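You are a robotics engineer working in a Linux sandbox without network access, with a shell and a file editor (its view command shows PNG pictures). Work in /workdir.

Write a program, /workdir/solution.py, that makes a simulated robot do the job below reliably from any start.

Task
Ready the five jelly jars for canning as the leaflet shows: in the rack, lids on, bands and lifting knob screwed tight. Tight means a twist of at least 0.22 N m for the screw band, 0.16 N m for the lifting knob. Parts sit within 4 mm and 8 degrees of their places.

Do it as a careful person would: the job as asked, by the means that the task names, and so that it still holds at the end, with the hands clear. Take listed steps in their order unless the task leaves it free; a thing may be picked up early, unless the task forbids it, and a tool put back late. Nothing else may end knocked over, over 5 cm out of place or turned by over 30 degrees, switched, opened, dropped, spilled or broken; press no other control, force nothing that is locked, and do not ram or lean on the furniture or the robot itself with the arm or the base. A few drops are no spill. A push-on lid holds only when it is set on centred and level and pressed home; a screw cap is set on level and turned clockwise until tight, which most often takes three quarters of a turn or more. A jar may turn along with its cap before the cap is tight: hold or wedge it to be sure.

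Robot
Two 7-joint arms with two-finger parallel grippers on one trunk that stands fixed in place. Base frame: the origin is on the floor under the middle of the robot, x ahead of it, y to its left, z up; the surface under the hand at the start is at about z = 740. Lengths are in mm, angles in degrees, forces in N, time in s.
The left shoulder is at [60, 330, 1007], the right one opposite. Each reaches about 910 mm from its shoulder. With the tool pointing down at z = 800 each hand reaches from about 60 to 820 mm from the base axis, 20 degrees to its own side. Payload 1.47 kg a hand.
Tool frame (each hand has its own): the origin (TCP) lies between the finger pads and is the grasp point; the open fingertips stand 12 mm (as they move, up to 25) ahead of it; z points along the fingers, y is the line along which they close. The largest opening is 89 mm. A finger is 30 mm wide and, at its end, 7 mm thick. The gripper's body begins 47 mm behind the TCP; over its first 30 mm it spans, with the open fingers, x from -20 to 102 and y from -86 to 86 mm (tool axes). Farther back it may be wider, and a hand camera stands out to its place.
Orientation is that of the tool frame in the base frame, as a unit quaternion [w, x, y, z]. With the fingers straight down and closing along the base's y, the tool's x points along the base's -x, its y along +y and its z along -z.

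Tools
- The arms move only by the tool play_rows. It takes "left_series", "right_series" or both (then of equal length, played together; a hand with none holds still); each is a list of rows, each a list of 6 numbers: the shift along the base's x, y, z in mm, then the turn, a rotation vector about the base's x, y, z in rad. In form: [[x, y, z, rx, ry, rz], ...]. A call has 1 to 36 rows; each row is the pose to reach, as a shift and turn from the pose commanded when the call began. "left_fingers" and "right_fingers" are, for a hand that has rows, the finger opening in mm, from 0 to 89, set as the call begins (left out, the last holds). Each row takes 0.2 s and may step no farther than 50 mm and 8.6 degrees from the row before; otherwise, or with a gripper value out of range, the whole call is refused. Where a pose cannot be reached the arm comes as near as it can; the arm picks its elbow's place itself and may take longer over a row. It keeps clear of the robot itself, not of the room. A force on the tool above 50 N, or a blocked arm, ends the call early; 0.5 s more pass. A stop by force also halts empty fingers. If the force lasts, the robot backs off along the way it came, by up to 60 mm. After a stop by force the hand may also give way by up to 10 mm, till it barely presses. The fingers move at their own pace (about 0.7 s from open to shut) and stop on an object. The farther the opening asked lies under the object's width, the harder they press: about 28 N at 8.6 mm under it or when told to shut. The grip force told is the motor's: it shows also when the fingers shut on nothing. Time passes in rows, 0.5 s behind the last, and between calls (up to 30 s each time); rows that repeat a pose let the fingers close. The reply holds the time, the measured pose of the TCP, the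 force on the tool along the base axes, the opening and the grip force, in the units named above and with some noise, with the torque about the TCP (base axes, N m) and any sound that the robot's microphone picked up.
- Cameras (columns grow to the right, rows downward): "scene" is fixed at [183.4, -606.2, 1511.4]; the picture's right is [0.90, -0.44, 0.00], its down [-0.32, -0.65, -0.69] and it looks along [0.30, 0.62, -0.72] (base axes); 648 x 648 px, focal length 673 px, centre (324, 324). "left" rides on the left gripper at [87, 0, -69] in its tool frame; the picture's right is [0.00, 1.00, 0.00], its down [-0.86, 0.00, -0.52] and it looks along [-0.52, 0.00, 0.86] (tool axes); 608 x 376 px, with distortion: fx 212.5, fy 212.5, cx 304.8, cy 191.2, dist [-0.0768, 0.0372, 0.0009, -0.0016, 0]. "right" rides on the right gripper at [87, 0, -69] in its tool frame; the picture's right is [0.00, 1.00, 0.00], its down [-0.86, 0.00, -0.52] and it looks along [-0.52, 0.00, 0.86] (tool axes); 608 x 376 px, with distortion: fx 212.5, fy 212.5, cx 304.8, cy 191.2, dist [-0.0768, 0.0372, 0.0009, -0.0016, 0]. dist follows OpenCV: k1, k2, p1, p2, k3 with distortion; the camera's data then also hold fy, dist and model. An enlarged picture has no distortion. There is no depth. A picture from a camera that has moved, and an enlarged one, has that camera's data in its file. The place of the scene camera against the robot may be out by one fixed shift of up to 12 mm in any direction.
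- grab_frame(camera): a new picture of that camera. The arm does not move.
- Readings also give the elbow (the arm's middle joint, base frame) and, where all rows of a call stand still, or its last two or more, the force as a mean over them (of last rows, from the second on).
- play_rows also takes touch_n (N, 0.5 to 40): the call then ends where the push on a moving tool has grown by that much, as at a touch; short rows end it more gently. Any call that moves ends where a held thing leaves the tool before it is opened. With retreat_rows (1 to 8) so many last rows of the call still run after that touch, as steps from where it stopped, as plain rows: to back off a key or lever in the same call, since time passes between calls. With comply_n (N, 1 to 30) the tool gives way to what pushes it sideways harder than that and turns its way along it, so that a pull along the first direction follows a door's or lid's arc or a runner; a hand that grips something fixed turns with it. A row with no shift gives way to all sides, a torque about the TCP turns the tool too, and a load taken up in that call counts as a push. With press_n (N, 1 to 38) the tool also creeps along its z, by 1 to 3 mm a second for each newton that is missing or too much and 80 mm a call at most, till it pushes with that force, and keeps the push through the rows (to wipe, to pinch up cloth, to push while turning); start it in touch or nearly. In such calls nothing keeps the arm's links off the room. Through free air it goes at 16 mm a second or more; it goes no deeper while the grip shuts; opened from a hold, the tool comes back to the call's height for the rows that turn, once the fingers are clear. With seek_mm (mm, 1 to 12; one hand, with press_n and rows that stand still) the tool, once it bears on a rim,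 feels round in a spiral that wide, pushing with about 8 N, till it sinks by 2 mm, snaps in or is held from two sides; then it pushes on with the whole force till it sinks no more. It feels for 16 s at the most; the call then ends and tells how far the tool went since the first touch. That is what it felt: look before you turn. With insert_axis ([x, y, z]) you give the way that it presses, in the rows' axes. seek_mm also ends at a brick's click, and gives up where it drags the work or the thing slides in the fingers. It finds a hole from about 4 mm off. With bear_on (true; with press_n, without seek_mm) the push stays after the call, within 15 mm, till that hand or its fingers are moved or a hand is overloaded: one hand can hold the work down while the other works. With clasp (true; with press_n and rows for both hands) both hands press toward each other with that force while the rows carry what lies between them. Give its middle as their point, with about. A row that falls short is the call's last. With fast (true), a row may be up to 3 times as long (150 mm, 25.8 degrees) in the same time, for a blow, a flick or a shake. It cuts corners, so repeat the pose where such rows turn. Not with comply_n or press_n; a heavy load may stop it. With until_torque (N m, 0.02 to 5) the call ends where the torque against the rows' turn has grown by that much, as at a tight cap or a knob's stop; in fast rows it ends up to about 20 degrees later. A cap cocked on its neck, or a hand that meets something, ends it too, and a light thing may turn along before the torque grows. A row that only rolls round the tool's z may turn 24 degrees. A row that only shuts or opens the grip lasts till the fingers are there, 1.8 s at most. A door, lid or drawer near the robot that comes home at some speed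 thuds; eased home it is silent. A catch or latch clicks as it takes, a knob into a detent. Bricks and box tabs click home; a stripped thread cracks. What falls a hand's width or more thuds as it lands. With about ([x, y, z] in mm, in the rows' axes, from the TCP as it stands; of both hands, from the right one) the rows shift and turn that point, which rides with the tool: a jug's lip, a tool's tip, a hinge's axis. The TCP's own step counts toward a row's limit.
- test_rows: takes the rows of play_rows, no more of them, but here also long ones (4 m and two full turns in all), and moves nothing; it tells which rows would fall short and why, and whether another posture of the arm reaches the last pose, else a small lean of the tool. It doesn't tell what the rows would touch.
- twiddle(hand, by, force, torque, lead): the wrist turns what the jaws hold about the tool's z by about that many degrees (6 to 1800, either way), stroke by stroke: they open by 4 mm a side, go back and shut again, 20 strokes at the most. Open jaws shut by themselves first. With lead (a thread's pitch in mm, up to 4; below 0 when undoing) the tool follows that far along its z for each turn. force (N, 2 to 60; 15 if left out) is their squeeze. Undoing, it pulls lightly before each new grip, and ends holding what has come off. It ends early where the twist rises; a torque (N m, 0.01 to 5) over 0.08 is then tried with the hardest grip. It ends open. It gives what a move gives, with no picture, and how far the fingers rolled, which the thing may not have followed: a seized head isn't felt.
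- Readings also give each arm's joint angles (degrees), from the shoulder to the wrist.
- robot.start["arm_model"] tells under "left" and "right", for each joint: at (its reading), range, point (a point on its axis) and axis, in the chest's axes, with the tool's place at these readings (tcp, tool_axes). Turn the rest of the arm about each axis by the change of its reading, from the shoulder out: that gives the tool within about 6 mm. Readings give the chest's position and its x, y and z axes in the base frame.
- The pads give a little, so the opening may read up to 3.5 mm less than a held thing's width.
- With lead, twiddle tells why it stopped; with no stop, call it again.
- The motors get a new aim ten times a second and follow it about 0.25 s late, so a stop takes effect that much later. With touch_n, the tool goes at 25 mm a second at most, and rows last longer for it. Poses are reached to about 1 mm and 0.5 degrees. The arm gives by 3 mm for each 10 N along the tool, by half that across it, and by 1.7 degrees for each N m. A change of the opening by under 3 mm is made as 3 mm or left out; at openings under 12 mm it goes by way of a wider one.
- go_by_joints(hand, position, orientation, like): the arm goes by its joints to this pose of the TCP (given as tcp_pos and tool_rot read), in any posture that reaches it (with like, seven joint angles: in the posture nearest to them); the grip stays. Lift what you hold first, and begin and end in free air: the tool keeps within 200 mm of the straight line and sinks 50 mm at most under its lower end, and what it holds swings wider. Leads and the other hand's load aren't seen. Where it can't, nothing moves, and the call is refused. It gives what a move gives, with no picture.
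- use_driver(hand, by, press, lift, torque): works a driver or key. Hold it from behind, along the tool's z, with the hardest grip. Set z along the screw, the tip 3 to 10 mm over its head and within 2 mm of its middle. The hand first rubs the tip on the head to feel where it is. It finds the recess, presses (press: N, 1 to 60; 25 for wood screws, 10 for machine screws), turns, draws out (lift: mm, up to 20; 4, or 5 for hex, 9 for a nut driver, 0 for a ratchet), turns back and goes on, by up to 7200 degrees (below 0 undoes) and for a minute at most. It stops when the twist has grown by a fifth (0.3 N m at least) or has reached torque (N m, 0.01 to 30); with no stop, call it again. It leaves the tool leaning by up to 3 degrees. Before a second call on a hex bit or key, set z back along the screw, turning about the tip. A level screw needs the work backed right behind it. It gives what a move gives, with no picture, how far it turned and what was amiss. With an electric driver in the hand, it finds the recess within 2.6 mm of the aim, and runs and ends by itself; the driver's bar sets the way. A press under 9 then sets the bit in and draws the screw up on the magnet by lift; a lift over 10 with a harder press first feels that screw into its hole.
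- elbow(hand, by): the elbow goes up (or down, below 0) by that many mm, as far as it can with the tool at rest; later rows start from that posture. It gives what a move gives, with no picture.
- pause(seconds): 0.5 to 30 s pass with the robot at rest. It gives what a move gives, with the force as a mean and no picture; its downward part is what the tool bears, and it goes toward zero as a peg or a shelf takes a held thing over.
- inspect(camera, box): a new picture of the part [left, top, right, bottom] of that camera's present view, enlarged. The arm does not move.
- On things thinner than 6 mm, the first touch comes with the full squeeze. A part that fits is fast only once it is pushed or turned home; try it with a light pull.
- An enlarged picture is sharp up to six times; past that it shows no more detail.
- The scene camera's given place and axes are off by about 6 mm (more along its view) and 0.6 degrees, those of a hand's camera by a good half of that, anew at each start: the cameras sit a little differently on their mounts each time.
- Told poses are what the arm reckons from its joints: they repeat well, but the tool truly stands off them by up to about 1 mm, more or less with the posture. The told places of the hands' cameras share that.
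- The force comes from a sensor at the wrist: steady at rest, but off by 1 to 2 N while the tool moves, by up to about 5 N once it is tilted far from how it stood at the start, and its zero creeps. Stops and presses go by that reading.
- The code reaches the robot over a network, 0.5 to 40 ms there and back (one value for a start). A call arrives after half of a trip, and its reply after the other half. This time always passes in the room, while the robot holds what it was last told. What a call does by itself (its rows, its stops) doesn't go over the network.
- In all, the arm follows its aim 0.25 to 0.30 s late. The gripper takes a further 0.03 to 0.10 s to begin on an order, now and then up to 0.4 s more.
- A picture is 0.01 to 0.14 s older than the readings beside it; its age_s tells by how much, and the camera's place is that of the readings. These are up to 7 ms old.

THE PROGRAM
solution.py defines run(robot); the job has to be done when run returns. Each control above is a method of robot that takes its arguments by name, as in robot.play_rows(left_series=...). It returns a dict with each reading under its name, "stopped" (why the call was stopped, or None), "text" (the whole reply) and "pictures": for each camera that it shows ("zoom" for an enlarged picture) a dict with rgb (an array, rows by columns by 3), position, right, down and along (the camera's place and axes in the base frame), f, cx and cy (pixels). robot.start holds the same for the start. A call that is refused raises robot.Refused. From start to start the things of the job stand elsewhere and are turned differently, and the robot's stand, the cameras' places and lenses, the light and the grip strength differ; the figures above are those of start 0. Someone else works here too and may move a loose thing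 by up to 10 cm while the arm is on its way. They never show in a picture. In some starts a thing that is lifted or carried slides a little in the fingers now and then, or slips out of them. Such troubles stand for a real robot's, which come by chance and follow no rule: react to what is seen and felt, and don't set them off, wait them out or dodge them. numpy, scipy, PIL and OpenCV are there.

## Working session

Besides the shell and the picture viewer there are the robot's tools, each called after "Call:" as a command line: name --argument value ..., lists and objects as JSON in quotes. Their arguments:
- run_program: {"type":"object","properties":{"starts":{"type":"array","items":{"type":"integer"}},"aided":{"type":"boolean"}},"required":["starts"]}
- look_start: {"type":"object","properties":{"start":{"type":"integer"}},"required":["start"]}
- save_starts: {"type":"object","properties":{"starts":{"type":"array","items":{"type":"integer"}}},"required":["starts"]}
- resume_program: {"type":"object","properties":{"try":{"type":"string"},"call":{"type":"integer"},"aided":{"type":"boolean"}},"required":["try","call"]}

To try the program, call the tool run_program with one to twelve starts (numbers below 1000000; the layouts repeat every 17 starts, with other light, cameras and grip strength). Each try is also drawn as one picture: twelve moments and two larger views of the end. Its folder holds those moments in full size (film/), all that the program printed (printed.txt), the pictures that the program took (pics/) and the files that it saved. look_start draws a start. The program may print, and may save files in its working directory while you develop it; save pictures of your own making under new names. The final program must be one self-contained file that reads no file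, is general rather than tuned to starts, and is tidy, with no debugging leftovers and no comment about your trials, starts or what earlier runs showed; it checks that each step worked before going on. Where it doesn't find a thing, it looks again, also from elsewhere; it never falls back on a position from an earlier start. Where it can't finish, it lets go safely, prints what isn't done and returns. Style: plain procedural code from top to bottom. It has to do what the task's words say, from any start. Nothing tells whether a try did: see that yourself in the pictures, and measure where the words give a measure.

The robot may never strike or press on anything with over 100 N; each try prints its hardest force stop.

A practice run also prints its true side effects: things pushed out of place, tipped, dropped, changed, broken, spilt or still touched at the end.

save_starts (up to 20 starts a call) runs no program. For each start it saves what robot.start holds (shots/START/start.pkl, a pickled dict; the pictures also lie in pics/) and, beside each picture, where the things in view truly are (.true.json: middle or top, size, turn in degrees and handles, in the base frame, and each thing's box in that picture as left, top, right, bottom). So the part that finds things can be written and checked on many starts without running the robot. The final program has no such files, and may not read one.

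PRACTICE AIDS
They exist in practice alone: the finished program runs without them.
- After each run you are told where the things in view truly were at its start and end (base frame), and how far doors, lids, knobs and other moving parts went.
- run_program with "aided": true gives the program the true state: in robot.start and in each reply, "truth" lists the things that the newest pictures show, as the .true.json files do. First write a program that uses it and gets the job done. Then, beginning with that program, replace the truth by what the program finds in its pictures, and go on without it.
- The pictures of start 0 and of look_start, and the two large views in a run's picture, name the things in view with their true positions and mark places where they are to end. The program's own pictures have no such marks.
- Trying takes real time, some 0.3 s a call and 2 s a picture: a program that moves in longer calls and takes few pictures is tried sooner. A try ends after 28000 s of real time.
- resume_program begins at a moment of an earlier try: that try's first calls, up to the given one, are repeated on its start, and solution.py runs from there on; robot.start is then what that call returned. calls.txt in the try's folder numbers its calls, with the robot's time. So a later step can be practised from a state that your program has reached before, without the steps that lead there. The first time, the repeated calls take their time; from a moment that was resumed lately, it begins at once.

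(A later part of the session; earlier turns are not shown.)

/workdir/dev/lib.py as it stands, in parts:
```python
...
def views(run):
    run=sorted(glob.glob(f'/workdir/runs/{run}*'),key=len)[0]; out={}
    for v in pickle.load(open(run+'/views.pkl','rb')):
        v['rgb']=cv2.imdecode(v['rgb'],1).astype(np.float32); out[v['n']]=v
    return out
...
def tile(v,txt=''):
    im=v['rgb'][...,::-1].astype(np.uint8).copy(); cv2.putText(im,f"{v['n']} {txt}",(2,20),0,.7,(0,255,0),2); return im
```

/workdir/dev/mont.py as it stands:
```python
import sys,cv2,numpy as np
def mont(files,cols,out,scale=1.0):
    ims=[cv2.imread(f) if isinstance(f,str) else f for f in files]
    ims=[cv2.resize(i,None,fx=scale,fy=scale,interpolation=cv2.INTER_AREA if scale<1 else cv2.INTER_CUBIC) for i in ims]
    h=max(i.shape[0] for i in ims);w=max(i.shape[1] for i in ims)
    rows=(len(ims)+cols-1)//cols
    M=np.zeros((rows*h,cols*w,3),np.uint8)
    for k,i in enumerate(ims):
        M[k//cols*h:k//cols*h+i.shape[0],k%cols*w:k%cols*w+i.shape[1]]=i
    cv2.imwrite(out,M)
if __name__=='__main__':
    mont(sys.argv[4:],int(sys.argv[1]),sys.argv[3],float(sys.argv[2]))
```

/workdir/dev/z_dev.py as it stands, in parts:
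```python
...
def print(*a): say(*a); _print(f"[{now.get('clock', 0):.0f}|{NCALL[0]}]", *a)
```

```bash
cd /workdir && cat src/h_plan.py src/i_find.py
```

```text
# ---------------------------------------------------------------- the loose parts

def note_part(kind, top, axis=UP, exact=False, avoid=()):
    """Its shape tells whether a lid or band is upturned; avoid lists the tool turns that were tried on it."""
    loose.append({"kind": kind, "shape": kind, "top": top, "axis": axis, "exact": exact, "avoid": list(avoid)})


def forget(part):
    loose[:] = [each for each in loose if each is not part]


def known(kind):
    return [part for part in loose if part["kind"] == kind]


def wanted(kind):
    """How many loose parts of this kind there must be."""
    return 1 if kind == "knob" else sum(layers <= LAYERS.index(kind) for layers in filled)


def middle_of(part):
    return part["top"] - part["axis"] * SIZE[part["kind"]][1] / 2


def level(part):
    return part["axis"][2] == 1


def toppled(part):
    return part["axis"][2] < 0.7


def upturned(part):
    return part["shape"] != part["kind"]


def lies_flat(kind, top):
    """Whether this is a lid on the table or a board, where it offers only its thin rim."""
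    return kind == "lid" and top[2] < world["table"] + 21


def cup_under(part):
    """The cup that a badly seated part lies in or on, or None."""
    return next((cup for cup in range(5) if apart(part["top"], rack_point(0, cup)) < 30), None)


# ---------------------------------------------------------------- choosing grips

# Per kind: how far behind the fingertips the part is held, how far below its top, and the gap that closes on it.
GRIP = {"jar": (8.0, 30.0, 40.0), "lid": (5.0, 2.5, 42.0), "band": (4.0, 8.5, 45.0), "knob": (9.0, 12.0, 0.0)}
LEANS = (0, 8, 15, 22, 30)  # of the tool against the part's axis
WAYS = list(itertools.product(SIDE, LEANS))


def opening_for(kind):
    return SIZE[kind][0] + 13


@functools.cache
def gripper_points(opening):
    """Points that fill the gripper, in the tool frame, as it closes from this opening."""
    inner, tip = opening / 2, finger_reach(opening - 13)
    linkage = np.interp(opening, [0, 55, 89], [62, 76, 86])
    blocks = [(-15, 15, inner, inner + 8, tip - 8, tip), (-15, 15, inner, inner + 15, tip - 41, tip - 8),
              (-14, 14, inner + 8, (inner + 15 + linkage) / 2, -40, -26), (-14, 14, inner + 8, linkage, -70, -44),
              (-21, 28, 0, 50, -80, -49), (-37, 37, 0, 45, -250, -130), (-57, -34, 0, 25, -120, -85),
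              (30, 75, 0, 13, -105, -80), (75, 108, 0, 13, -100, -68)]
    points = np.concatenate([np.stack(np.meshgrid(*[np.linspace(low, high, int((high - low) / 11) + 2)
                                                    for low, high in np.reshape(block, (3, 2))]), -1).reshape(-1, 3)
                             for block in blocks])
    return np.concatenate([points, points * [1, -1, 1]])


def obstacles(skip_part=None, skip_cup=None, at_least=0):
    """All that stands on the table, as upright cylinders (x, y, top, radius); cups count with at_least layers."""
    things = [(*rack_point(PLATE), PLATE_RADIUS), (*rack_point(POST_TOP), 5.0)]
    things += [(*top, 19.0) for top in stands]
    for cup in range(5):
        things.append((*rack_point(CUP_TOP, cup), 32.5))
        layers = max(filled[cup], at_least)
        if layers and cup != skip_cup:
            things.append((*rack_point(PLACED[LAYERS[layers - 1]], cup), 29.0))
    for part in loose:
        if part is not skip_part:
            width, height = SIZE[part["kind"]]
            slant = np.hypot(*part["axis"][:2])
            for share in (0.25, 0.75) if toppled(part) else (0.5,):
                top = at_height(part["top"] - share * height * part["axis"], part["top"][2] + slant * width / 2)
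                things.append((*top, width / 2 + 2))
    return np.array(things)


def clearance(points, things):
    """How far these points keep from the cylinders and from the leaflet, which leans back from its foot."""
    low = points[points[:, 2] < world["table"] + POST_TOP + 20]
    near = things[np.hypot(*(things[:, :2] - points[0, :2]).T) < 280 + things[:, 3]]
    beside = np.hypot(low[:, None, 0] - near[:, 0], low[:, None, 1] - near[:, 1]) - near[:, 3]
    gaps = np.hypot(np.maximum(beside, 0), np.maximum(low[:, None, 2] - near[:, 2], 0))
    leaflet = np.interp(points[:, 1], *world["leaflet"]) + 0.45 * (points[:, 2] - world["table"]) - points[:, 0]
    return min(gaps.min(initial=30.0), leaflet.min())


def stance(hand, kind, top, axis, lean, things, avoid=(), closing=(0, 0, 0)):
    """The best tool pose for holding a part at this pose with this lean, as (cost, position, rotation).

    Tool turns like those to avoid cost more, and so does a line of closing other than the given one.
    """
    width, height = SIZE[kind]
    inset, depth, _ = GRIP[kind]
    slant, aside, (cosine, sine, _) = np.hypot(*axis[:2]), 0.0, np.abs(towards(lean))
    floor = max(world["table"], top[2] - height * axis[2] - slant * width / 2)
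    if lies_flat(kind, top):  # it is pinched where the fingertips come down on the surface
        aside, floor = np.clip(lean, -10, 10), floor - 10
        depth = height - inset * cosine - (15 - abs(aside)) * sine
    elif kind == "lid":
        floor -= 12
    elif kind == "band":
        depth = min(depth, height - 2.5 - inset * cosine - 15 * sine)
    above = world["table"] + safe_height(kind)
    points = gripper_points(opening_for(kind))
    best = (np.inf, None, None)
    for yaw in (bearing(axis) if slant > 0.5 else outward(hand, top)) + np.array(sorted(range(-180, 180, 15), key=abs)):
        rotation = tipping(UP, axis) @ attitude(yaw, lean)
        position = top - depth * axis + rotation @ [aside, 0, inset - finger_reach(width)]
        spare = min(spare_reach(hand, at_height(position, z), rotation) for z in (position[2], above))
        turn = heading(hand, position, rotation) - outward(hand, position)
        cost = (turn / 100) ** 2 + (angle_between(-rotation[:, 2], UP) / 14) ** 2 + max(0, 20 - spare) / 15
        cost += 20 * np.linalg.norm(np.cross(rotation[:, 1], closing)) ** 2
        if spare < 0 or abs(turn) > 125 or cost >= best[0]:
            continue
        placed = position + points @ rotation.T
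        lift = max(0.0, floor + 1.5 - placed[:, 2].min())
        room = clearance(placed + lift * UP, things)
        cost += 0.5 * lift + (max(0, 14 - room) / 4) ** 2 + 5 * sum(np.trace(rotation.T @ r) > 2.8 for r in avoid)
        if room > 2 and lift < 7.5 and cost < best[0]:
            best = (cost, position + lift * UP, rotation)
    return best


def pick_stance(hand, part, lean):
    things = obstacles(part, cup_under(part))
    return stance(hand, part["kind"], part["top"], part["axis"], lean, things, part["avoid"])


def put_costs(kind):
    """The cups that still lack this kind of part, and the cost of reaching each in each of the ways."""
    layer = LAYERS.index(kind)
    cups = [cup for cup in range(5) if filled[cup] <= layer]
    return cups, np.array([[stance(hand, kind, rack_point(PLACED[kind], cup), UP, lean,
                                   obstacles(None, cup, layer + 1))[0] for hand, lean in WAYS] for cup in cups])


def choose(kind):
    """Which part goes to which cup next, by which hand and with which lean; None if no part can go as it lies."""
    parts = [part for part in known(kind) if not toppled(part) and not upturned(part)]
    parts = [part for part in parts if cup_under(part) is not None] or parts
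    if not parts:
        return None
    picks = np.array([[pick_stance(hand, part, lean)[0] for hand, lean in WAYS] for part in parts])
    cups, puts = put_costs(kind)
    totals = np.minimum(picks[:, None] + puts[None], 1000.0)
    pairs = [(p, c, totals[p, c].argmin()) for p, c in zip(*linear_sum_assignment(totals.min(-1)))]
    pairs = [pair for pair in pairs if totals[pair] < 1000]
    if not pairs:
        return None
    p, c, way = max(pairs, key=lambda pair: (parts[pair[0]]["exact"], WAYS[pair[2]][0] == world["hand"], -totals[pair]))
    return parts[p], cups[c], *WAYS[way]


# ---------------------------------------------------------------- finding things

def survey(robot, aside=0.0):
    """Pictures of the whole table, taken by both hands side by side."""
    park_both(robot)
    views = []
    for x, y, lean in ((400, 460, 12), (520, 460, 22), (650, 460, 28), (650, 170, 40), (520, 170, 22), (400, 170, 12)):
        goals = {hand: np.array([x, y * side + aside, world["table"] + 245]) for hand, side in SIDE.items()}
        play(robot, {hand: route(hand, [(goal, attitude(0, lean))]) for hand, goal in goals.items()}, 89)
        views += [look(robot, hand) for hand in SIDE]
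    return views


def note_rack(rack):
    world["rack"] = np.r_[rack[:3], nearest_angle(rack[3], world["rack"][3], 72)]


def sight_rack(robot, hand):
    """Finds the rack from where the hand is; gives the view and its holes, or None."""
    middle = rack_point(PLATE)
    view = look(robot, hand, middle, 135)
    match = match_holes(view, middle)
    if match is None:
        middle = spot_rack([look(robot, hand)], middle, (180, 180))
        if middle is None:
            return None
        view = look(robot, hand, middle, 135)
        match = match_holes(view, middle)
    if match is None:
        return None
    note_rack(match[2])
    return view, match


def find_rack(robot, hand):
    """Measures where the rack stands, looking from several sides if need be."""
    slant = 10 if held else 31
    for turn, lean, height in ((0, 15, 200), (-50, 10, 260), (50, 10, 260), (0, 30, 300)):
        rotation = attitude(outward(hand, rack_point(0)) + turn, lean)
        travel(robot, hand, *viewpoint(hand, rack_point(PLATE), rotation, height, slant))
        if sight_rack(robot, hand):
            return
    raise Trouble("the rack can't be seen")


def calibrate(robot, hand):
    """Finds out how the camera sits on this hand, from the rack's holes seen from five sides."""
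    take_turn(robot, hand)
    for _ in range(4):
        sightings = []
        for turn, lean, aside in ((-125, 0, 0), (-60, 10, 80), (0, 30, 0), (60, 10, -80), (125, 0, 0)):
            rotation = attitude(outward(hand, rack_point(0)) + turn, lean)
            travel(robot, hand, *viewpoint(hand, rack_point(PLATE) + aside * rotation[:, 1], rotation, 175))
            sightings.append(sight_rack(robot, hand))
        sightings = [sighting for sighting in sightings if sighting]
        if len(sightings) >= 4:
            mount, rack, misfit = fit_mount(sightings)
            if misfit < 1.5:
                cameras[hand]["mount"] = mount
                note_rack(rack)
                return
        find_rack(robot, hand)
    raise Trouble(f"the {hand} camera can't be calibrated")


def take_stock(kind, views, middle, half):
    """Adds the parts of this kind that the views show, laid out or fallen, as far as some are missing."""
    least, heights = {"jar": (0.2, (69, 45)), "lid": (0.3, (24, 6)), "band": (0.25, (19, 12)),
                      "knob": (0.3, (27, 17))}[kind]
    for height in heights:
        if len(known(kind)) == wanted(kind):
            return
        for score, top in spot(kind, views, middle, half, height):
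            tried = [rotation for place, rotation in vain_looks if apart(place, top) < 25]
            new = all(apart(top, middle_of(part)) > 30 for part in loose) and apart(top, rack_point(0)) > PLATE_RADIUS
            if new and score > least and len(tried) < 3 and len(known(kind)) < wanted(kind):
                note_part(kind, at_height(top, world["table"] + LAID_OUT[kind]), avoid=tried)


def search_table(robot, kind):
    """Looks over the table again if a part of this kind is missing."""
    for aside in (70, -70, 0):
        if len(known(kind)) < wanted(kind):
            take_stock(kind, survey(robot, aside), TABLE_MIDDLE, TABLE_HALF)
        if known(kind):
            return
    raise Trouble(f"no {kind} is found")


# The ways that a round part may lie: its shape from above, the tilts to try, and the heights of its top.
LIES = {"jar": [("jar", (7, 13), (71, 75, 79))],
        "lid": [("upturned lid", (8, 16), (6, 12)), ("lid", (), (26,)), ("lid", (8, 16), (6, 12, 26))],
        "band": [("upturned band", (7, 13), (14, 18, 22)), ("band", (7, 13), (14, 18, 22))]}


def locate_round(robot, hand, part):
    """The pose of a jar, lid or band near where it was last seen, or None; notes which way up it lies."""
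    kind, top = part["kind"], part["top"]
    view = look(robot, hand, top, 55)
    if part["exact"]:
        if kind == "lid" and level(part) and not lies_flat(kind, top):
            return measure(kind, view, top, 6)
        return measure(part["shape"], view, top, 6, [part["axis"]], (0, -4, 4))
    for shape, tilts, heights in LIES[kind]:
        rises = world["table"] + np.array(heights) - top[2]
        if found := measure(shape, view, top, 18, tilts and axes_around(UP, *tilts), rises, SURE[shape]):
            part["shape"] = shape
            if shape == "lid" and not lies_flat(kind, found[0]) and angle_between(found[1], UP) < 7:
                return measure(kind, view, at_height(found[0], world["table"] + LAID_OUT[kind]), 8)  # on its peg
            return found
    if kind == "jar":
        middle = at_height(middle_of(part), world["table"] + 31)
        travel(robot, hand, *viewpoint(hand, middle, attitude(outward(hand, middle), 25), 190, 25))
        return measure_toppled(look(robot, hand, middle, 90), middle)
    return None


def locate_knob(robot, hand, part):
    """The pose of the knob near where it was last seen, from three sides, or None."""
    middle = part["top"] - (16 if part["exact"] else 22) * part["axis"]
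    if part["exact"]:
        return measure_knob(part["views"] + [look(robot, hand, middle, 50)], middle)
    part["views"] = []
    height = max(140, middle[2] - world["table"] + 80)
    for turn, lean in ((-75, 0), (0, 20), (75, 0)):
        travel(robot, hand, *viewpoint(hand, middle, attitude(outward(hand, middle) + turn, lean), height), fingers=89)
        part["views"].append(look(robot, hand, middle, 50))
    return measure_knob(part["views"], middle)


def examine(robot, hand, part):
    """Measures a loose part. If it has gone, looks for it round about."""
    rotation = pose(hand)[1]
    found = (locate_knob if part["kind"] == "knob" else locate_round)(robot, hand, part)
    if found:
        about_level = angle_between(found[1], UP) < (7 if part["kind"] == "knob" else 3)
        part.update(top=found[0], axis=UP if about_level else found[1], exact=True)
        return True
    forget(part)
    middle, views = middle_of(part), []
    vain_looks.append((middle, rotation))
    for turn in (-30, 30):
        travel(robot, hand, *viewpoint(hand, middle, attitude(outward(hand, middle) + turn, 20), 230, 20))
        views.append(look(robot, hand))
    take_stock(part["kind"], views, middle, (170, 170))
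    return False


def look_over(robot, part):
    """Measures a loose part with the hand on its side; tells whether it is there."""
    hand = "left" if part["top"][1] > 0 else "right"
    take_turn(robot, hand)
    rotation = attitude(outward(hand, part["top"]) + 35 * (len(part["avoid"]) % 3 - 1), 15)
    travel(robot, hand, *viewpoint(hand, part["top"], rotation, safe_height()), fingers=89)
    return examine(robot, hand, part)
```

```bash
cd /workdir && cat src/j_carry.py src/k_right.py
```

```text
# ---------------------------------------------------------------- picking and placing

def gripped(hand, kind):
    """Whether the fingers have closed on something as wide as this kind of part."""
    return abs(now[hand + "_finger_gap"] - SIZE[kind][0] + 1) < 3.5


def holding(hand):
    return bool(held) and now[hand + "_finger_gap"] > GRIP[held["kind"]][2] + 2.5


def check_grip(hand):
    if not holding(hand):
        raise Trouble(f"the {held['kind']} has slipped out")


def note_held(hand, top, axis):
    """Notes how a part with this pose sits in the fingers, which centre it between them."""
    position, rotation = pose(hand)
    held.update(top=(top - position) @ rotation * [1, 0, 1], axis=unit(axis @ rotation * [1, 0, 1]))


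def hover(robot, hand, part, lean):
    """Measures a part from a hand's width above it."""
    _, position, rotation = pick_stance(hand, part, lean)
    travel(robot, hand, position + 80 * UP, rotation, fingers=89)
    examine(robot, hand, part)


def close_in(robot, hand, part, position, way_out):
    """Feels its way to the grip point and closes the fingers on the part."""
    kind, rotation = part["kind"], pose(hand)[1]
    if lies_flat(kind, part["top"]):
        if not feel(robot, hand, position - 12 * way_out, step=2, force=3):
            raise Trouble(f"the fingers did not come down beside the {kind}")
        set_fingers(robot, hand, GRIP[kind][2], press_n=3)
        part["top"] = part["top"] + pose(hand)[0] - position
    else:
        if feel(robot, hand, position, step=4, force=5):
            if np.linalg.norm(pose(hand)[0] - position) > 4:
                raise Trouble(f"the fingers met something beside the {kind}")
            move(robot, hand, (pose(hand)[0] + 3 * way_out, rotation))
        set_fingers(robot, hand, GRIP[kind][2])
    if not gripped(hand, kind):
        raise Trouble(f"the fingers missed the {kind}")


def pick(robot, hand, part, lean):
    """Takes a measured part and lifts it, unless a last look shows that it has been moved."""
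    kind = part["kind"]
    _, position, rotation = pick_stance(hand, part, lean)
    part["avoid"].append(rotation)
    before, way_out = part["top"], part["axis"] if part["axis"][2] > 0.9 else UP
    height = GRIP[kind][1] + (14 if part["axis"][2] > 0.9 else 28)
    above = position + (height + 8) * way_out
    if apart(pose(hand)[0], position) < 40:
        move(robot, hand, (above + 30 * UP, rotation), (above, rotation), fingers=89)
    else:
        travel(robot, hand, above, rotation, fingers=89)
    if not (kind == "jar" and toppled(part)):  # a toppled jar can be measured only from high above
        if not examine(robot, hand, part) or np.linalg.norm(part["top"] - before) > 10:
            return False
    position = position + part["top"] - before
    move(robot, hand, (position + height * way_out, rotation), fingers=opening_for(kind))
    part["exact"] = False
    close_in(robot, hand, part, position, way_out)
    forget(part)
    held.update(kind=kind, part=part, home=(part["top"], part["axis"], rotation))
    note_held(hand, part["top"], part["axis"])
    if kind == "lid" and not lies_flat(kind, part["top"]) and cup_under(part) is None:
        stands.append(part["top"] - SIZE[kind][1] * UP)
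    move(robot, hand, (pose(hand)[0] + 20 * UP, rotation), step=10)
    return True


def see_held(robot, hand):
    """Measures how the part sits in the fingers, where it may have slid or swivelled."""
    check_grip(hand)
    shape, (position, rotation) = held["part"]["shape"], pose(hand)
    top, axis = position + rotation @ held["top"], rotation @ held["axis"]
    view = look(robot, hand, top, 45)
    axes = [turned(rotation[:, 1], tilt) @ axis for tilt in (0, -6, 6, -12, 12, -18, 18)]
    rises = range(-28, 5, 4) if shape == "jar" else range(-9, 4, 3)
    found = shape == "lid" and measure(shape, view, top, 12)
    found = found or measure(shape, view, top, 12, axes, rises, SURE[shape] - 0.05)
    if found:
        held.update(top=(found[0] - position) @ rotation, axis=found[1] @ rotation)


def carrying(top, rotation, axis=UP):
    """The tool pose, turned much like this, that holds the part with this top and axis."""
    rotation = tipping(rotation @ held["axis"], axis) @ rotation
    return top - rotation @ held["top"], rotation


def find_place(robot, hand, cup, lean):
    """Where the held part's top is to go, seen from close by, and the tool's turn for putting it there."""
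    kind, layer = held["kind"], filled[cup]
    for turn in (0, 30, -30):
        place = rack_point(PLACED[kind], cup)
        rotation = stance(hand, kind, place, UP, lean, obstacles(None, cup))[2]
        if rotation is None:
            raise Trouble("the cup is out of reach")
        if layer == 0:
            travel(robot, hand, *viewpoint(hand, rack_point(PLATE), rotation, safe_height(kind), 10))
            if sight_rack(robot, hand) and apart(rack_point(0, cup), place) < 10:
                return rack_point(PLACED[kind], cup), rotation
        else:
            below = rack_point(PLACED[LAYERS[layer - 1]], cup)
            travel(robot, hand, *viewpoint(hand, below, turned(UP, turn) @ rotation, safe_height(kind), 19))
            if found := measure(LAYERS[layer - 1], look(robot, hand, below, 50), below, 6):
                return at_height(found[0], place[2]), rotation
        check_grip(hand)
        find_rack(robot, hand)
    raise Trouble(f"the place for the {kind} can't be seen")


def let_go(robot, hand):
    set_fingers(robot, hand, opening_for(held["kind"]))
    held.clear()
    position, rotation = pose(hand)
    move(robot, hand, (position + 35 * UP, rotation), step=12)


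def set_down(robot, hand, top, axis, rotation):
    """Lowers the held part till it rests with about this top and axis, where it counts as loose again."""
    travel(robot, hand, *carrying(top + 30 * UP, rotation, axis))
    feel(robot, hand, carrying(top - 14 * UP, rotation, axis)[0])
    check_grip(hand)
    loose.append({**held["part"], "top": top, "axis": axis, "exact": False})
    let_go(robot, hand)


def check_cup(robot, hand, cup, layer, place, rotation):
    """Notes whether a cup holds this layer at this place. A part that sits badly counts as loose again."""
    kind = LAYERS[layer]
    filled[cup], askew = layer, []
    for turn in (0, 40):
        travel(robot, hand, *viewpoint(hand, place, turned(UP, turn) @ rotation, safe_height(), 36), fingers=89)
        view = look(robot, hand, place, 55)
        for search in ((12,), (15, axes_around(UP, 7, 14), (0, 5, 10, 22), SURE[kind])):
            found = measure(kind, view, place, *search)
            if found and np.linalg.norm((found[0] - place) * [1, 1, 0.7]) < 2.5 and angle_between(found[1], UP) < 5:
                filled[cup] = layer + 1
                return
        askew.append(found)
    if all(askew) and apart(askew[0][0], askew[1][0]) < 4:
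        note_part(kind, *askew[0], exact=True)


def put(robot, hand, cup, lean):
    """Sets the held part in its cup, or on what is in it."""
    kind = held["kind"]
    gap, leeway = {"jar": (28.0, 3.5), "lid": (11.0, 7.0), "band": (14.0, 4.0)}[kind]
    for _ in range(3):
        place, rotation = find_place(robot, hand, cup, lean)
        see_held(robot, hand)
        travel(robot, hand, *carrying(place + (gap + 12) * UP, rotation))
        see_held(robot, hand)
        for _ in range(2):
            move(robot, hand, carrying(place + gap * UP, rotation))
        seat = carrying(place, rotation)[0]
        feel(robot, hand, seat - 4 * UP, step=2.5 if kind == "jar" else 1.5, force=5)
        check_grip(hand)
        if pose(hand)[0][2] < seat[2] + leeway:
            let_go(robot, hand)
            return check_cup(robot, hand, cup, filled[cup], place, rotation)
    raise Trouble(f"the {kind} does not go into its place")


def centre_lid(robot, part):
    """Pushes a lid that lies askew on its jar to the middle: the fingers close round the neck, crosswise by turns."""
    hand, cup = near_hand(), cup_under(part)
    place, things = rack_point(PLACED["lid"], cup), obstacles(part, cup)
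    opening = min(89, opening_for("lid") + 4 + 2 * apart(part["top"], place))
    take_turn(robot, hand)
    for way in (45, -45, 45, -45):
        closing = towards(outward(hand, place) + way)
        stances = [stance(hand, "lid", place, UP, lean, things, closing=closing) for lean in LEANS]
        _, position, rotation = min(stances, key=lambda each: each[0])
        if position is None:
            raise Trouble("the lid is out of reach")
        travel(robot, hand, position + 20 * UP, rotation, fingers=opening)
        if feel(robot, hand, position, step=3):
            raise Trouble("the fingers met something beside the lid")
        set_fingers(robot, hand, GRIP["lid"][2])
        set_fingers(robot, hand, opening)
    forget(part)
    check_cup(robot, hand, cup, LAYERS.index("lid"), place, rotation)


def review_rack(robot, hand, layer):
    """Sees anew where the rack stands and which of its cups hold this layer."""
    take_turn(robot, hand)
    find_rack(robot, hand)
    loose[:] = [part for part in loose if cup_under(part) is None]
    for cup in range(5):
        place = rack_point(PLACED[LAYERS[layer]], cup)
        check_cup(robot, hand, cup, layer, place, attitude(outward(hand, place), 15))


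def recover(robot):
    """After a mishap: sets a held part back where it was, lets go, and takes the hands away."""
    first = world["hand"]
    if holding(first):
        with contextlib.suppress(Trouble):
            set_down(robot, first, *held["home"])
    if holding(first):
        feel(robot, first, at_height(pose(first)[0], world["table"]), step=4)
    held.clear()
    for hand in (first, other(first)):
        if now[hand + "_finger_gap"] < 62:
            set_fingers(robot, hand, 68)
        with contextlib.suppress(Trouble):
            park(robot, hand)


# ---------------------------------------------------------------- setting fallen and awkward parts right

def in_holders_way(point):
    """Whether a thing here is in the way of the hand that holds the jars from the front."""
    middle = rack_point(0)
    return point[0] < middle[0] - 70 and abs(point[1] - middle[1]) < 165


def knob_hand(part, top):
    """The hand that can best take a knob that stands here with an upright tool and screw it on, and the cost."""
    post = rack_point(safe_height("knob"))
    hands = [hand for hand in SIDE if hand == near_hand() or spare_reach(hand, post, attitude(0)) > -5]
    return min(((hand, stance(hand, "knob", top, UP, 0, obstacles(part))[0]) for hand in hands), key=lambda way: way[1])


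def onward_cost(part, top, axis, puts):
    """How awkward it would be to take the part on from this pose; puts are the costs of the ways to a cup."""
    kind, things = part["kind"], obstacles(part)
    if kind == "knob":
        return np.inf if in_holders_way(top - [30, 0, 0]) else knob_hand(part, top)[1]
    if axis[2] < 1:
        return 100 + min(stance(hand, kind, top, axis, 65, things)[0] for hand in SIDE)
    return min(stance(hand, kind, top, UP, lean, things)[0] + cost for (hand, lean), cost in zip(WAYS, puts))


def plan_setting_right(part, places):
    """The hand and lean to take a part with, and its top, its axis and the tool's turn at one of these places.

    A toppled jar that can't be stood up from where it lies is laid down nearer by. None if there is no way.
    """
    kind, things = part["kind"], obstacles(part)
    width, height = SIZE[kind]
    puts = None if kind == "knob" else put_costs(kind)[1].min(0)
    if kind == "jar" and toppled(part):
        ways = [(lean, UP) for lean in (-45, 55, 65, 75)] + [(lean, part["axis"]) for lean in (90, 105, 120)]
    else:
        ways = [(lean, UP) for lean in (0, 15, 33, -33)]
    best = (np.inf,)
    for hand, (lean, axis) in itertools.product(SIDE, ways):
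        pick_cost = pick_stance(hand, part, lean)[0]
        setter, setter_lean = (other(hand), 0) if upturned(part) else (hand, lean)
        for place in places[::len(places) // 100 + 1]:
            top = at_height(place, world["table"] + 7 + (height if axis[2] == 1 else width) / 2) + axis * height / 2
            cost = pick_cost + apart(top, part["top"]) / 200
            if cost < best[0]:
                put_cost, _, rotation = stance(setter, kind, top, axis, setter_lean, things)
                if cost + put_cost < best[0]:
                    way = (cost + put_cost + onward_cost(part, top, axis, puts), hand, lean, (top, axis, rotation))
                    best = min(best, way, key=lambda way: way[0])
    return best[1:] or None


def turn_over(robot, giver, home):
    """Passes the held lid or band to the other hand, which takes it from its far side and has it right way up."""
    taker, kind, side = other(giver), held["kind"], SIDE[near_hand()]
    (width, height), (inset, depth, closed) = SIZE[kind], GRIP[kind]
    meeting = np.minimum(rack_point(210) - [0, 170 * side, 0], [650, np.inf, np.inf])
    backs = {hand: np.array([0.0, SIDE[hand], 0.0]) for hand in SIDE}
    facing = {hand: turned([1, 0, 0], -90 * SIDE[hand]) @ attitude(-45 * side) for hand in SIDE}
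    apart_poses = {hand: (meeting + 110 * backs[hand] + 70 * UP, facing[hand]) for hand in SIDE}
    rise(robot, giver, 230)
    for hand in (giver, taker):
        go_by_joints(robot, hand, *apart_poses[hand], [-20, 34, 26, 105, 85, 77, -45])
    move(robot, giver, carrying(meeting, facing[giver], backs[giver]))
    see_held(robot, giver)
    position, rotation = pose(giver)
    top, axis = position + rotation @ (held["top"] - height * held["axis"]), -rotation @ held["axis"]
    position, rotation = top + (finger_reach(width) - inset - depth) * axis, tipping(backs[taker], axis) @ facing[taker]
    move(robot, taker, (position + 60 * axis, rotation), (position + 25 * axis, rotation), fingers=opening_for(kind))
    if not feel(robot, taker, position, step=3):
        set_fingers(robot, taker, closed)
    if gripped(taker, kind):
        world["hand"] = taker
        held["part"]["shape"], held["home"] = kind, home
        note_held(taker, top, axis)
    keeper, free = world["hand"], other(world["hand"])
    set_fingers(robot, free, opening_for(kind))
    move(robot, free, (pose(free)[0] + 60 * backs[free], pose(free)[1]), apart_poses[free], step=15)
    move(robot, keeper, apart_poses[keeper])
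    park(robot, free)
    park(robot, keeper)
    if keeper == giver:
        raise Trouble(f"the {taker} hand missed the {kind}")


def plan_making_room(robot, part, places):
    """A neighbour that hems this part in, and the plan for taking that away."""
    middle, part["exact"] = middle_of(part), False
    for neighbour in sorted(loose, key=lambda each: apart(middle_of(each), middle)):
        if neighbour is not part and neighbour["kind"] != "lid" and apart(middle_of(neighbour), middle) < 90:
            far_places = [place for place in places if apart(place, middle) > 130]
            if look_over(robot, neighbour) and (plan := plan_setting_right(neighbour, far_places)):
                return neighbour, plan
    raise Trouble(f"the {part['kind']} can't be brought to a handy place")


def set_right(robot, part):
    """Brings a part that can't be used as it lies to a bare, handy place, or first takes a close look at it."""
    if not part["exact"]:
        return look_over(robot, part)
    places = [place for place in spot_bare_places(survey(robot)) if apart(place, rack_point(0)) > PLATE_RADIUS + 50]
    plan = plan_setting_right(part, places)
    if plan is None:
        part, plan = plan_making_room(robot, part, places)
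    hand, lean, home = plan
    take_turn(robot, hand)
    if pick(robot, hand, part, lean):
        if upturned(part):
            turn_over(robot, hand, home)
        set_down(robot, world["hand"], *home)
        park(robot, world["hand"])
```

```bash
cd /workdir && cat src/l_screw.py src/y_run.py
```

```text
# ---------------------------------------------------------------- screwing

# Per kind: the turn of a stroke and of one of its rows, the push in N, and the twist in N m to reach.
SCREW = {"band": (96.0, 4.0, 4.0, 0.37), "knob": (260.0, 12.0, 10.0, 0.33)}


def twist(robot, hand, degrees, step, **options):
    """Turns the tool clockwise where it stands; tells whether something stopped it."""
    count = max(1, int(np.ceil(abs(degrees) / step)))
    rows = [[0, 0, 0, 0, 0, -np.radians(degrees) * min(row / count, 1)] for row in range(1, count + 3)]
    return call(robot.play_rows, **{hand + "_series": rows}, **options)["stopped"]


def torque(hand):
    return now[hand + "_torque"][2]


def screw_home(robot, hand, kind, position, yaw):
    """Turns the band or knob at this grip point tight, in strokes about this yaw, and lets go of it."""
    stroke, step, press, wanted_twist = SCREW[kind]
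    for _ in range(14):
        set_fingers(robot, hand, SIZE[kind][0] + 10)
        idle = [torque(hand)]
        twist(robot, hand, heading(hand, *pose(hand)) - yaw - stroke / 2, 20)
        idle.append(torque(hand))
        move(robot, hand, (position, attitude(yaw + stroke / 2)))
        zero = np.mean(idle + [torque(hand)])
        set_fingers(robot, hand, 0)
        if not gripped(hand, kind):
            raise Trouble(f"the fingers missed the {kind}")
        stopped = twist(robot, hand, stroke, step, press_n=press, until_torque=0.12)
        twists = [torque(hand) - zero]
        for creep in range(18):  # far enough for fingers that slide on a corner to come to lie on a flat
            if max(twists) < 0.1 and not (stopped and creep < 5):
                break
            twist(robot, hand, 1.5 if twists[-1] < wanted_twist else 0.2, step, press_n=press)
            twists.append(torque(hand) - zero)
            if twists[-1] > wanted_twist:
                set_fingers(robot, hand, SIZE[kind][0] + 10)
                return
    raise Trouble(f"the {kind} does not get tight")


# ---------------------------------------------------------------- tightening the bands

def grip_post(robot, hand, yaw):
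    """Takes the rack's post between the fingers, upright if the arm reaches so."""
    point = rack_point(POST_TOP - 14)
    for lean in range(0, 41, 5):
        rotation = attitude(yaw if lean == 0 else outward(hand, point), lean)
        position = point - 12 * rotation[:, 2]
        if spare_reach(hand, at_height(position, world["table"] + safe_height()), rotation) > 0:
            break
    travel(robot, hand, position + 32 * UP, rotation, fingers=36)
    if feel(robot, hand, position, step=5, force=5) or not 5 < set_fingers(robot, hand, 0) < 13:
        raise Trouble("the fingers missed the post")


def slide_needed(hand):
    """The shift that brings the rack to where this hand can work on it with an upright tool."""
    middle = rack_point(safe_height("knob"))
    goal = np.clip(middle, [470, -190, 0], [740, 190, 2000])
    while spare_reach(hand, goal, attitude(0)) < 4:
        goal[0] -= 1
    return goal - middle


def draw_rack_near(robot):
    """Slides the rack by its post if it stands too far off or too near."""
    hand = near_hand()
    take_turn(robot, hand)
    find_rack(robot, hand)
    shift = slide_needed(hand)
    if np.linalg.norm(shift) > 3:
        grip_post(robot, hand, 0)
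        position, rotation = pose(hand)
        move(robot, hand, (position + shift, rotation), step=4)
        set_fingers(robot, hand, 36)
        world["rack"][:2] += shift[:2]
        find_rack(robot, hand)
        if np.linalg.norm(slide_needed(hand)) > 10:
            raise Trouble("the rack does not slide")


def holding_pose(angle, back=0.0, up=0.0):
    """The nearly level pose that holds the jar at this bearing from the post by its body, or short of that."""
    return rack_point(49.5 + up) + CUP_CIRCLE * towards(angle) - [15 + back, 0, 0], attitude(0, 77)


def cup_angle(cup):
    return nearest_angle(world["rack"][3] + 72 * cup, 180)


def bring_holder(robot, holder, angle):
    """Takes the holding hand to a little short of the jar at this bearing."""
    if not sideways(holder):
        park(robot, other(holder))
        go_by_joints(robot, holder, *holding_pose(angle, 80, 150), [20, 52, 45, 120, -130, 93, 145])
    move(robot, holder, holding_pose(angle, 62), fingers=72, step=20)


def turn_rack(robot, hand, holder, cup, end):
    """One hand holds the post as a pivot while the other takes a cup's jar round to this bearing, and keeps it."""
    start = cup_angle(cup)
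    grip_post(robot, hand, (start - end) / 2)
    move(robot, holder, holding_pose(start, 50))
    if feel(robot, holder, holding_pose(start)[0], step=5, force=6):
        raise Trouble("the fingers met something beside the jar")
    set_fingers(robot, holder, GRIP["jar"][2])
    if not gripped(holder, "jar"):
        raise Trouble("the fingers missed the jar")
    position, rotation = pose(hand)
    for angles, up in ((np.r_[start, np.linspace(start, end, int(abs(end - start) / 4) + 2)], 2.0), ([end] * 3, 2.0)):
        if play(robot, {hand: [(position, turned(UP, angle - start) @ rotation) for angle in angles],
                        holder: [holding_pose(angle, up=up) for angle in angles]}):
            raise Trouble("the rack does not turn")
    world["rack"][3] += end - start
    world["rack turned"] = True
    set_fingers(robot, hand, 36)
    move(robot, holder, holding_pose(end))


def see_band(robot, hand, top):
    """The pose of the band near this point, seen from straight above it."""
    for turn in (0, 25, -25):
        travel(robot, hand, top + 70 * UP, attitude(turn), fingers=89)
        if found := measure("band", look(robot, hand, top, 50), top, 6, [UP], (-5, 0, 5)):
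            return found
    raise Trouble("the band can't be seen")


def tighten_one(robot):
    """Turns the next jar to where one hand can hold it while the other screws its band tight.

    The first jar too is fetched from the far side, so that the rack goes once round and ends as it stood.
    """
    if not sideways(other(world["hand"])):
        draw_rack_near(robot)
    hand, holder = world["hand"], other(world["hand"])
    end = 180 - 36 * SIDE[hand]
    facing = sorted((cup for cup in range(5) if abs(cup_angle(cup) - 180) < 50), key=lambda c: abs(cup_angle(c) - end))
    cup = next((cup for cup in facing if cup not in tight and world["rack turned"]), facing[-1])
    bring_holder(robot, holder, cup_angle(cup))
    before = rack_point(0, cup)
    find_rack(robot, hand)
    if apart(rack_point(0, cup), before) > 15:
        raise Trouble("the rack has been moved")
    turn_rack(robot, hand, holder, cup, end)
    if cup not in tight:
        top, _ = see_band(robot, hand, rack_point(PLACED["band"], cup))
        position = at_height(top, world["table"] + SCREWED["band"] + 11)
        move(robot, hand, (position + 35 * UP, attitude(48)), fingers=SIZE["band"][0] + 10)
        if feel(robot, hand, position, step=4, force=5):
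            raise Trouble("the fingers met something beside the band")
        screw_home(robot, hand, "band", position, 0)
        after, axis = see_band(robot, hand, at_height(top, world["table"] + SCREWED["band"]))
        if after[2] > max(world["table"] + SCREWED["band"] + 2.5, top[2] - 3.5) or angle_between(axis, UP) > 5:
            raise Trouble("a band has jammed before it was down")
        tight.add(cup)
    set_fingers(robot, holder, 72)
    move(robot, holder, holding_pose(end, 62), step=15)


# ---------------------------------------------------------------- the knob

def ready_knob(robot):
    """Sees to it that the knob stands upright, measured, handy and out of the way; gives it and the hand for it."""
    for _ in range(10):
        search_table(robot, "knob")
        part = known("knob")[0]
        if part["exact"] and level(part) and (len(tight) == 5 or not in_holders_way(part["top"])):
            hand, cost = knob_hand(part, part["top"])
            if cost < np.inf:
                return part, hand
        set_right(robot, part)
    raise Trouble("the knob can't be made ready")


def start_knob(robot, hand, yaw):
    """Sets the held knob on the post and gives it a first stroke."""
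    stroke, step, press, _ = SCREW["knob"]
    top, rotation = rack_point(PLACED["knob"]), attitude(yaw + stroke / 2)
    travel(robot, hand, *carrying(top + 16 * UP, rotation))
    move(robot, hand, carrying(top + 14 * UP, rotation))
    seat = carrying(top, rotation)[0]
    touched = feel(robot, hand, seat - 3 * UP, step=1.5, force=3)
    check_grip(hand)
    if not touched:
        raise Trouble("the knob does not meet the post")
    held.clear()
    world["knob on"] = True
    twist(robot, hand, 10, 2, press_n=6)
    if pose(hand)[0][2] > seat[2] + 2.5:
        call(robot.play_rows, **{hand + "_series": [[0.0] * 6] * 3}, press_n=8, seek_mm=6)
    if twist(robot, hand, stroke - 10, step, press_n=press, until_torque=0.2):
        twist(robot, hand, heading(hand, *pose(hand)) - yaw - stroke / 2 - 15, step)
        raise Trouble("the knob binds on its thread")


def see_knob_on_post(robot, hand):
    """The top of the knob as it sits on the post."""
    found = locate_knob(robot, hand, {"top": rack_point(SCREWED["knob"] + 8), "axis": UP, "exact": False})
    if not found or apart(found[0], rack_point(0)) > 6:
        raise Trouble("the knob is not seen on the post")
    return found[0]


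def fit_knob(robot):
    """Takes the knob to the post, unless it is on already, and screws it tight."""
    if not world["knob on"]:
        part, hand = ready_knob(robot)
        take_turn(robot, hand)
        if not pick(robot, hand, part, 0):
            return
        find_rack(robot, hand)
        start_knob(robot, hand, outward(hand, rack_point(0)))
    else:
        hand = world["hand"]
        take_stock("knob", survey(robot), TABLE_MIDDLE, TABLE_HALF)
        if known("knob") and look_over(robot, known("knob")[0]):
            world["knob on"] = False
            return
        take_turn(robot, hand)
        find_rack(robot, hand)
        travel(robot, hand, see_knob_on_post(robot, hand) + 4 * UP, attitude(0), fingers=70)
    position = at_height(pose(hand)[0], world["table"] + SCREWED["knob"] + 4)
    screw_home(robot, hand, "knob", position, outward(hand, rack_point(0)))
    if see_knob_on_post(robot, hand)[2] > world["table"] + SCREWED["knob"] + 4:
        raise Trouble("the knob does not sit down on the post")
    tight.add("knob")


# ---------------------------------------------------------------- the job

MOST_STEPS = 200
MOST_SETBACKS = 5  # mishaps without any progress between them


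def take_in_scene(robot):
    """Finds the rack, calibrates both cameras on it, and notes where the leaflet and the parts are."""
    for aside in (0, 70, -70):
        views = survey(robot, aside)
        middle = spot_rack(views, TABLE_MIDDLE, TABLE_HALF)
        if middle is not None:
            break
    else:
        raise Trouble("the rack is not found")
    world["rack"] = np.r_[middle, 0.0]
    world["leaflet"] = spot_leaflet(views)
    for hand in SIDE:
        calibrate(robot, hand)
    for kind in SIZE:
        take_stock(kind, views, TABLE_MIDDLE, TABLE_HALF)


def bring_one(robot, kind):
    """Brings a part of this kind to a cup, or first takes a close look at it or sets it right."""
    if np.linalg.norm(slide_needed(near_hand())) > 10:
        draw_rack_near(robot)
    search_table(robot, kind)
    for part in known(kind):
        if kind == "lid" and cup_under(part) is not None:
            return centre_lid(robot, part)
    choice = choose(kind)
    if choice is None:
        return set_right(robot, known(kind)[0])
    part, cup, hand, lean = choice
    take_turn(robot, hand)
    if not part["exact"]:
        hover(robot, hand, part, lean)
    elif pick(robot, hand, part, lean):
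        put(robot, hand, cup, lean)


def work_left():
    jobs = [(f"{kind}s to put in place", wanted(kind)) for kind in LAYERS]
    jobs += [("bands to tighten", len(set(range(5)) - tight)), ("knob to screw tight", int("knob" not in tight))]
    return ", ".join(f"{count} {job}" for job, count in jobs if count)


def next_step(robot):
    """Does the next thing in the leaflet's order."""
    if min(filled) < len(LAYERS):
        bring_one(robot, LAYERS[min(filled)])
    elif len(tight) < 5:
        if not tight:
            ready_knob(robot)
        tighten_one(robot)
    else:
        fit_knob(robot)


def run(robot):
    now.update(robot.start)
    note_cameras(robot.start)
    setbacks, unsure = [], False
    for _ in range(MOST_STEPS):
        try:
            if not loose and not any(filled):
                take_in_scene(robot)
            elif unsure and min(filled) < len(LAYERS):
                review_rack(robot, near_hand(), min(filled))
            else:
                next_step(robot)
            unsure = False
        except Trouble as trouble:
            print(f"Mishap: {trouble}.")
            recover(robot)
            setbacks.append(work_left())
            unsure = True
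        if not work_left() or setbacks.count(work_left()) >= MOST_SETBACKS:
            break
    recover(robot)
    print(f"Not done: {work_left()}." if work_left() else "Done.")
```

```bash
cd /workdir && ls runs | tail -14 && ls runs/039_start69 runs/039_start69/film | head -50 && tail -32 runs/039_start69/log.txt | cut -c1-220 && cat dev/lib.py
```

```text
037_start41
038_start41
039_start63
039_start66
039_start67
039_start68
039_start69
039_start70
039_start71
039_start72
039_start73
039_start74
039_start75
039_start76
runs/039_start69:
calls.txt
film
film.png
log.txt
pics
printed.txt
solution.py
state_00_56.pkl
state_10_155.pkl
state_scene_43.pkl
views.pkl

runs/039_start69/film:
00_0s.png
01_18s.png
02_47s.png
03_70s.png
04_89s.png
05_114s.png
06_138s.png
07_178s.png
08_209s.png
09_250s.png
10_316s.png
11_365s.png
    bring_one(robot, LAYERS[min(filled)])
    ~~~~~~~~~^^^^^^^^^^^^^^^^^^^^^^^^^^^^
  File "solution.py", line 1663, in bring_one
    put(robot, hand, cup, lean)
    ~~~^^^^^^^^^^^^^^^^^^^^^^^^
  File "solution.py", line 1718, in outer
    r = inner(*a, **k)
  File "solution.py", line 1228, in put
    return check_cup(robot, hand, cup, filled[cup], place, rotation)
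  File "solution.py", line 1203, in check_cup
    found = measure(kind, view, place, *search)
  File "solution.py", line 1718, in outer
    r = inner(*a, **k)
  File "solution.py", line 430, in measure
    return (top, axis) if share > least and not (kind == "lid" and open_jar(view, top)) else None
                                                                   ~~~~~~~~^^^^^^^^^^^
  File "solution.py", line 439, in open_jar
    return abs(top[2] - mouth[2]) < 12 and bool(measure("jar", view, mouth, 8, least=0.5))
                                                ~~~~~~~^^^^^^^^^^^^^^^^^^^^^^^^^^^^^^^^^^
  File "solution.py", line 1717, in outer
    if before: before(*a, **k)
               ~~~~~~^^^^^^^^^
TypeError: <lambda>() got an unexpected keyword argument 'least'

[365|253] asure("jar", view, mouth, 8, least=0.5))
                                                ~~~~~~~^^^^^^^^^^^^^^^^^^^^^^^^^^^^^^^^^^
  File "solution.py", line 1717, in outer
    if before: before(*a, **k)
               ~~~~~~^^^^^^^^^
TypeError: <lambda>() got an unexpected keyword argument 'least'

[365|253] END [1, 1, 1, 1, 1]
import glob,pickle,sys,os,time
sys.path.insert(0,'/workdir/dev')
from mont import mont
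for _f in sorted(glob.glob('/workdir/src/[a-x]_*.py')): exec(compile(open(_f).read(),_f,'exec'))
NOM=np.array([[0,1,0],[-.856,0,-.5169],[-.5169,0,.856]]).T
def load(run):
    L,T=pickle.load(open(run+'/log.pkl','rb'))
    for h in SIDE: cameras[h]={'mount':(np.array([87,0,-69.]),np.zeros(3))}
    V=[]
    for l in L:
        c=l['cam']; A=np.stack([c['right'],c['down'],c['along']],1)
        V.append(dict(hand=l['hand'],rgb=c['rgb'].astype(np.float32),axes=A,tool=A@NOM.T,tcp=l['p'],f=c['f'],middle=np.array([c['cx'],c['cy']]),gap=89,tag=l['tag'],truth=l['truth'],P=l['P']))
    if os.path.exists(run+'/mount.pkl') and not os.environ.get('RAW'):
        for h,m in pickle.load(open(run+'/mount.pkl','rb')).items(): cameras[h]['mount']=m
    return V,T
RUNS=sorted(glob.glob('/workdir/runs/02[23]_start*'))
def views(run):
    run=sorted(glob.glob(f'/workdir/runs/{run}*'),key=len)[0]; out={}
    for v in pickle.load(open(run+'/views.pkl','rb')):
        v['rgb']=cv2.imdecode(v['rgb'],1).astype(np.float32); out[v['n']]=v
    return out
def use(v):
    cameras.setdefault(v['hand'],{})['mount']=v['mount']; return v
def tile(v,txt=''):
    im=v['rgb'][...,::-1].astype(np.uint8).copy(); cv2.putText(im,f"{v['n']} {txt}",(2,20),0,.7,(0,255,0),2); return im
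```

```bash
cd /workdir && grep -n "^\[" runs/039_start69/log.txt | sed -n '/state 10/,$p' | cut -c1-200 | head -40; cat > tmp/v69.py <<'E'
import sys; sys.path.insert(0,'/workdir/dev')
from lib import *
V=views('039_start69'); ks=[k for k in V if k>160]; print(ks)
mont([tile(V[k]) for k in ks[:4]+ks[-5:]],3,'/workdir/tmp/m.png',0.8)
E
python tmp/v69.py
```

```text
88:[246|155] == state 10
89:[254|159]    upturned lid r free q0.45 NOT FOUND near [ 696. -128.  766.]
90:[254|159]    lid r level q0.89 [ 695.1 -129.5  766. ] d[-0.9 -1.5 -0. ] tilt 0.1 err [ 0.1 -0.5  0.5] t0
91:[254|159]    lid r level q0.89 [ 695.1 -129.5  766. ] d[-0.  0. -0.] tilt 0.1 err [ 0.1 -0.5  0.5] t0
92:[254|159] pick lid right 8
93:[257|161]    lid r level q0.92 [ 695.2 -129.6  765.9] d[ 0.1 -0.  -0. ] tilt 0.1 err [ 0.2 -0.6  0.4] t0
94:[260|163]    feel False [-0.4  0.1 -0.2] [-0.3, -0.7, 0.5]
95:[263|165]    gap 48.9 17.7 [  7  43  12  85  -8  44 -11]
96:[263|165] put 2
97:[266|166]   !! stopped in row 14 (right hand): the held thing left the tool; the commanded pose is now the measured one stopped in row 14 (right hand): the held thing left the tool; the commanded p
98:[266|166] Mishap: the right hand was stopped on its way.
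99:[266|166]    NOT holding 39.5
100:[266|166]    NOT holding 39.5
101:[274|171]    rack l 34 [678.   35.5 746.    1.5] (array([-0. ,  0.5]), -89.0)
102:[275|173]    lid l level q0.73 NOT FOUND near [750.9  37.4 820. ]
103:[275|173]    lid l free q0.88 NOT FOUND near [750.9  37.4 820. ]
104:[278|175]    lid l level q0.67 NOT FOUND near [750.9  37.4 820. ]
105:[278|175]    lid l free q0.81 NOT FOUND near [750.9  37.4 820. ]
106:[280|177]    lid l level q0.72 NOT FOUND near [698.7 105.5 820. ]
107:[280|177]    lid l free q0.84 NOT FOUND near [698.7 105.5 820. ]
108:[282|179]    lid l level q0.61 NOT FOUND near [698.7 105.5 820. ]
109:[282|179]    lid l free q0.82 NOT FOUND near [698.7 105.5 820. ]
110:[285|181]    lid l level q0.66 NOT FOUND near [617.8  76.8 820. ]
111:[285|181]    lid l free q0.83 NOT FOUND near [617.8  76.8 820. ]
112:[288|183]    lid l level q0.63 NOT FOUND near [617.8  76.8 820. ]
113:[288|183]    lid l free q0.87 NOT FOUND near [617.8  76.8 820. ]
114:[290|185]    lid l level q0.68 NOT FOUND near [620.   -8.9 820. ]
115:[290|185]    lid l free q0.88 NOT FOUND near [620.   -8.9 820. ]
116:[292|187]    lid l level q0.62 NOT FOUND near [620.   -8.9 820. ]
117:[292|187]    lid l free q0.85 NOT FOUND near [620.   -8.9 820. ]
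118:[295|189]    lid l level q0.61 NOT FOUND near [702.3 -33.3 820. ]
119:[295|189]    lid l free q0.89 NOT FOUND near [702.3 -33.3 820. ]
120:[298|191]    lid l level q0.62 NOT FOUND near [702.3 -33.3 820. ]
121:[298|191]    lid l free q0.88 NOT FOUND near [702.3 -33.3 820. ]
122:[312|211] stock lid [[696, -218], [696, -304], [786, -216], [786, -128]]
123:[320|214]    upturned lid r free q0.46 NOT FOUND near [ 696. -304.  766.]
124:[320|214]    lid r level q0.98 [ 696.3 -305.9  766. ] d[ 0.3 -1.9 -0. ] tilt 0.1 err [ 0.3 -0.9  0.5] t0
125:[320|214]    lid r level q0.83 [ 696.3 -305.9  766. ] d[ 0. -0. -0.] tilt 0.1 err [ 0.3 -0.9  0.5] t0
126:[333|234] stock lid [[696, -218], [696, -305], [786, -216], [786, -128]]
127:[338|235] pick lid right 8
[161, 171, 173, 175, 177, 179, 181, 183, 185, 187, 189, 191, 195, 196, 198, 199, 201, 202, 204, 205, 207, 208, 210, 211, 214, 218, 219, 221, 222, 224, 225, 227, 228, 230, 231, 233, 234, 237, 243, 244, 246, 253]
```

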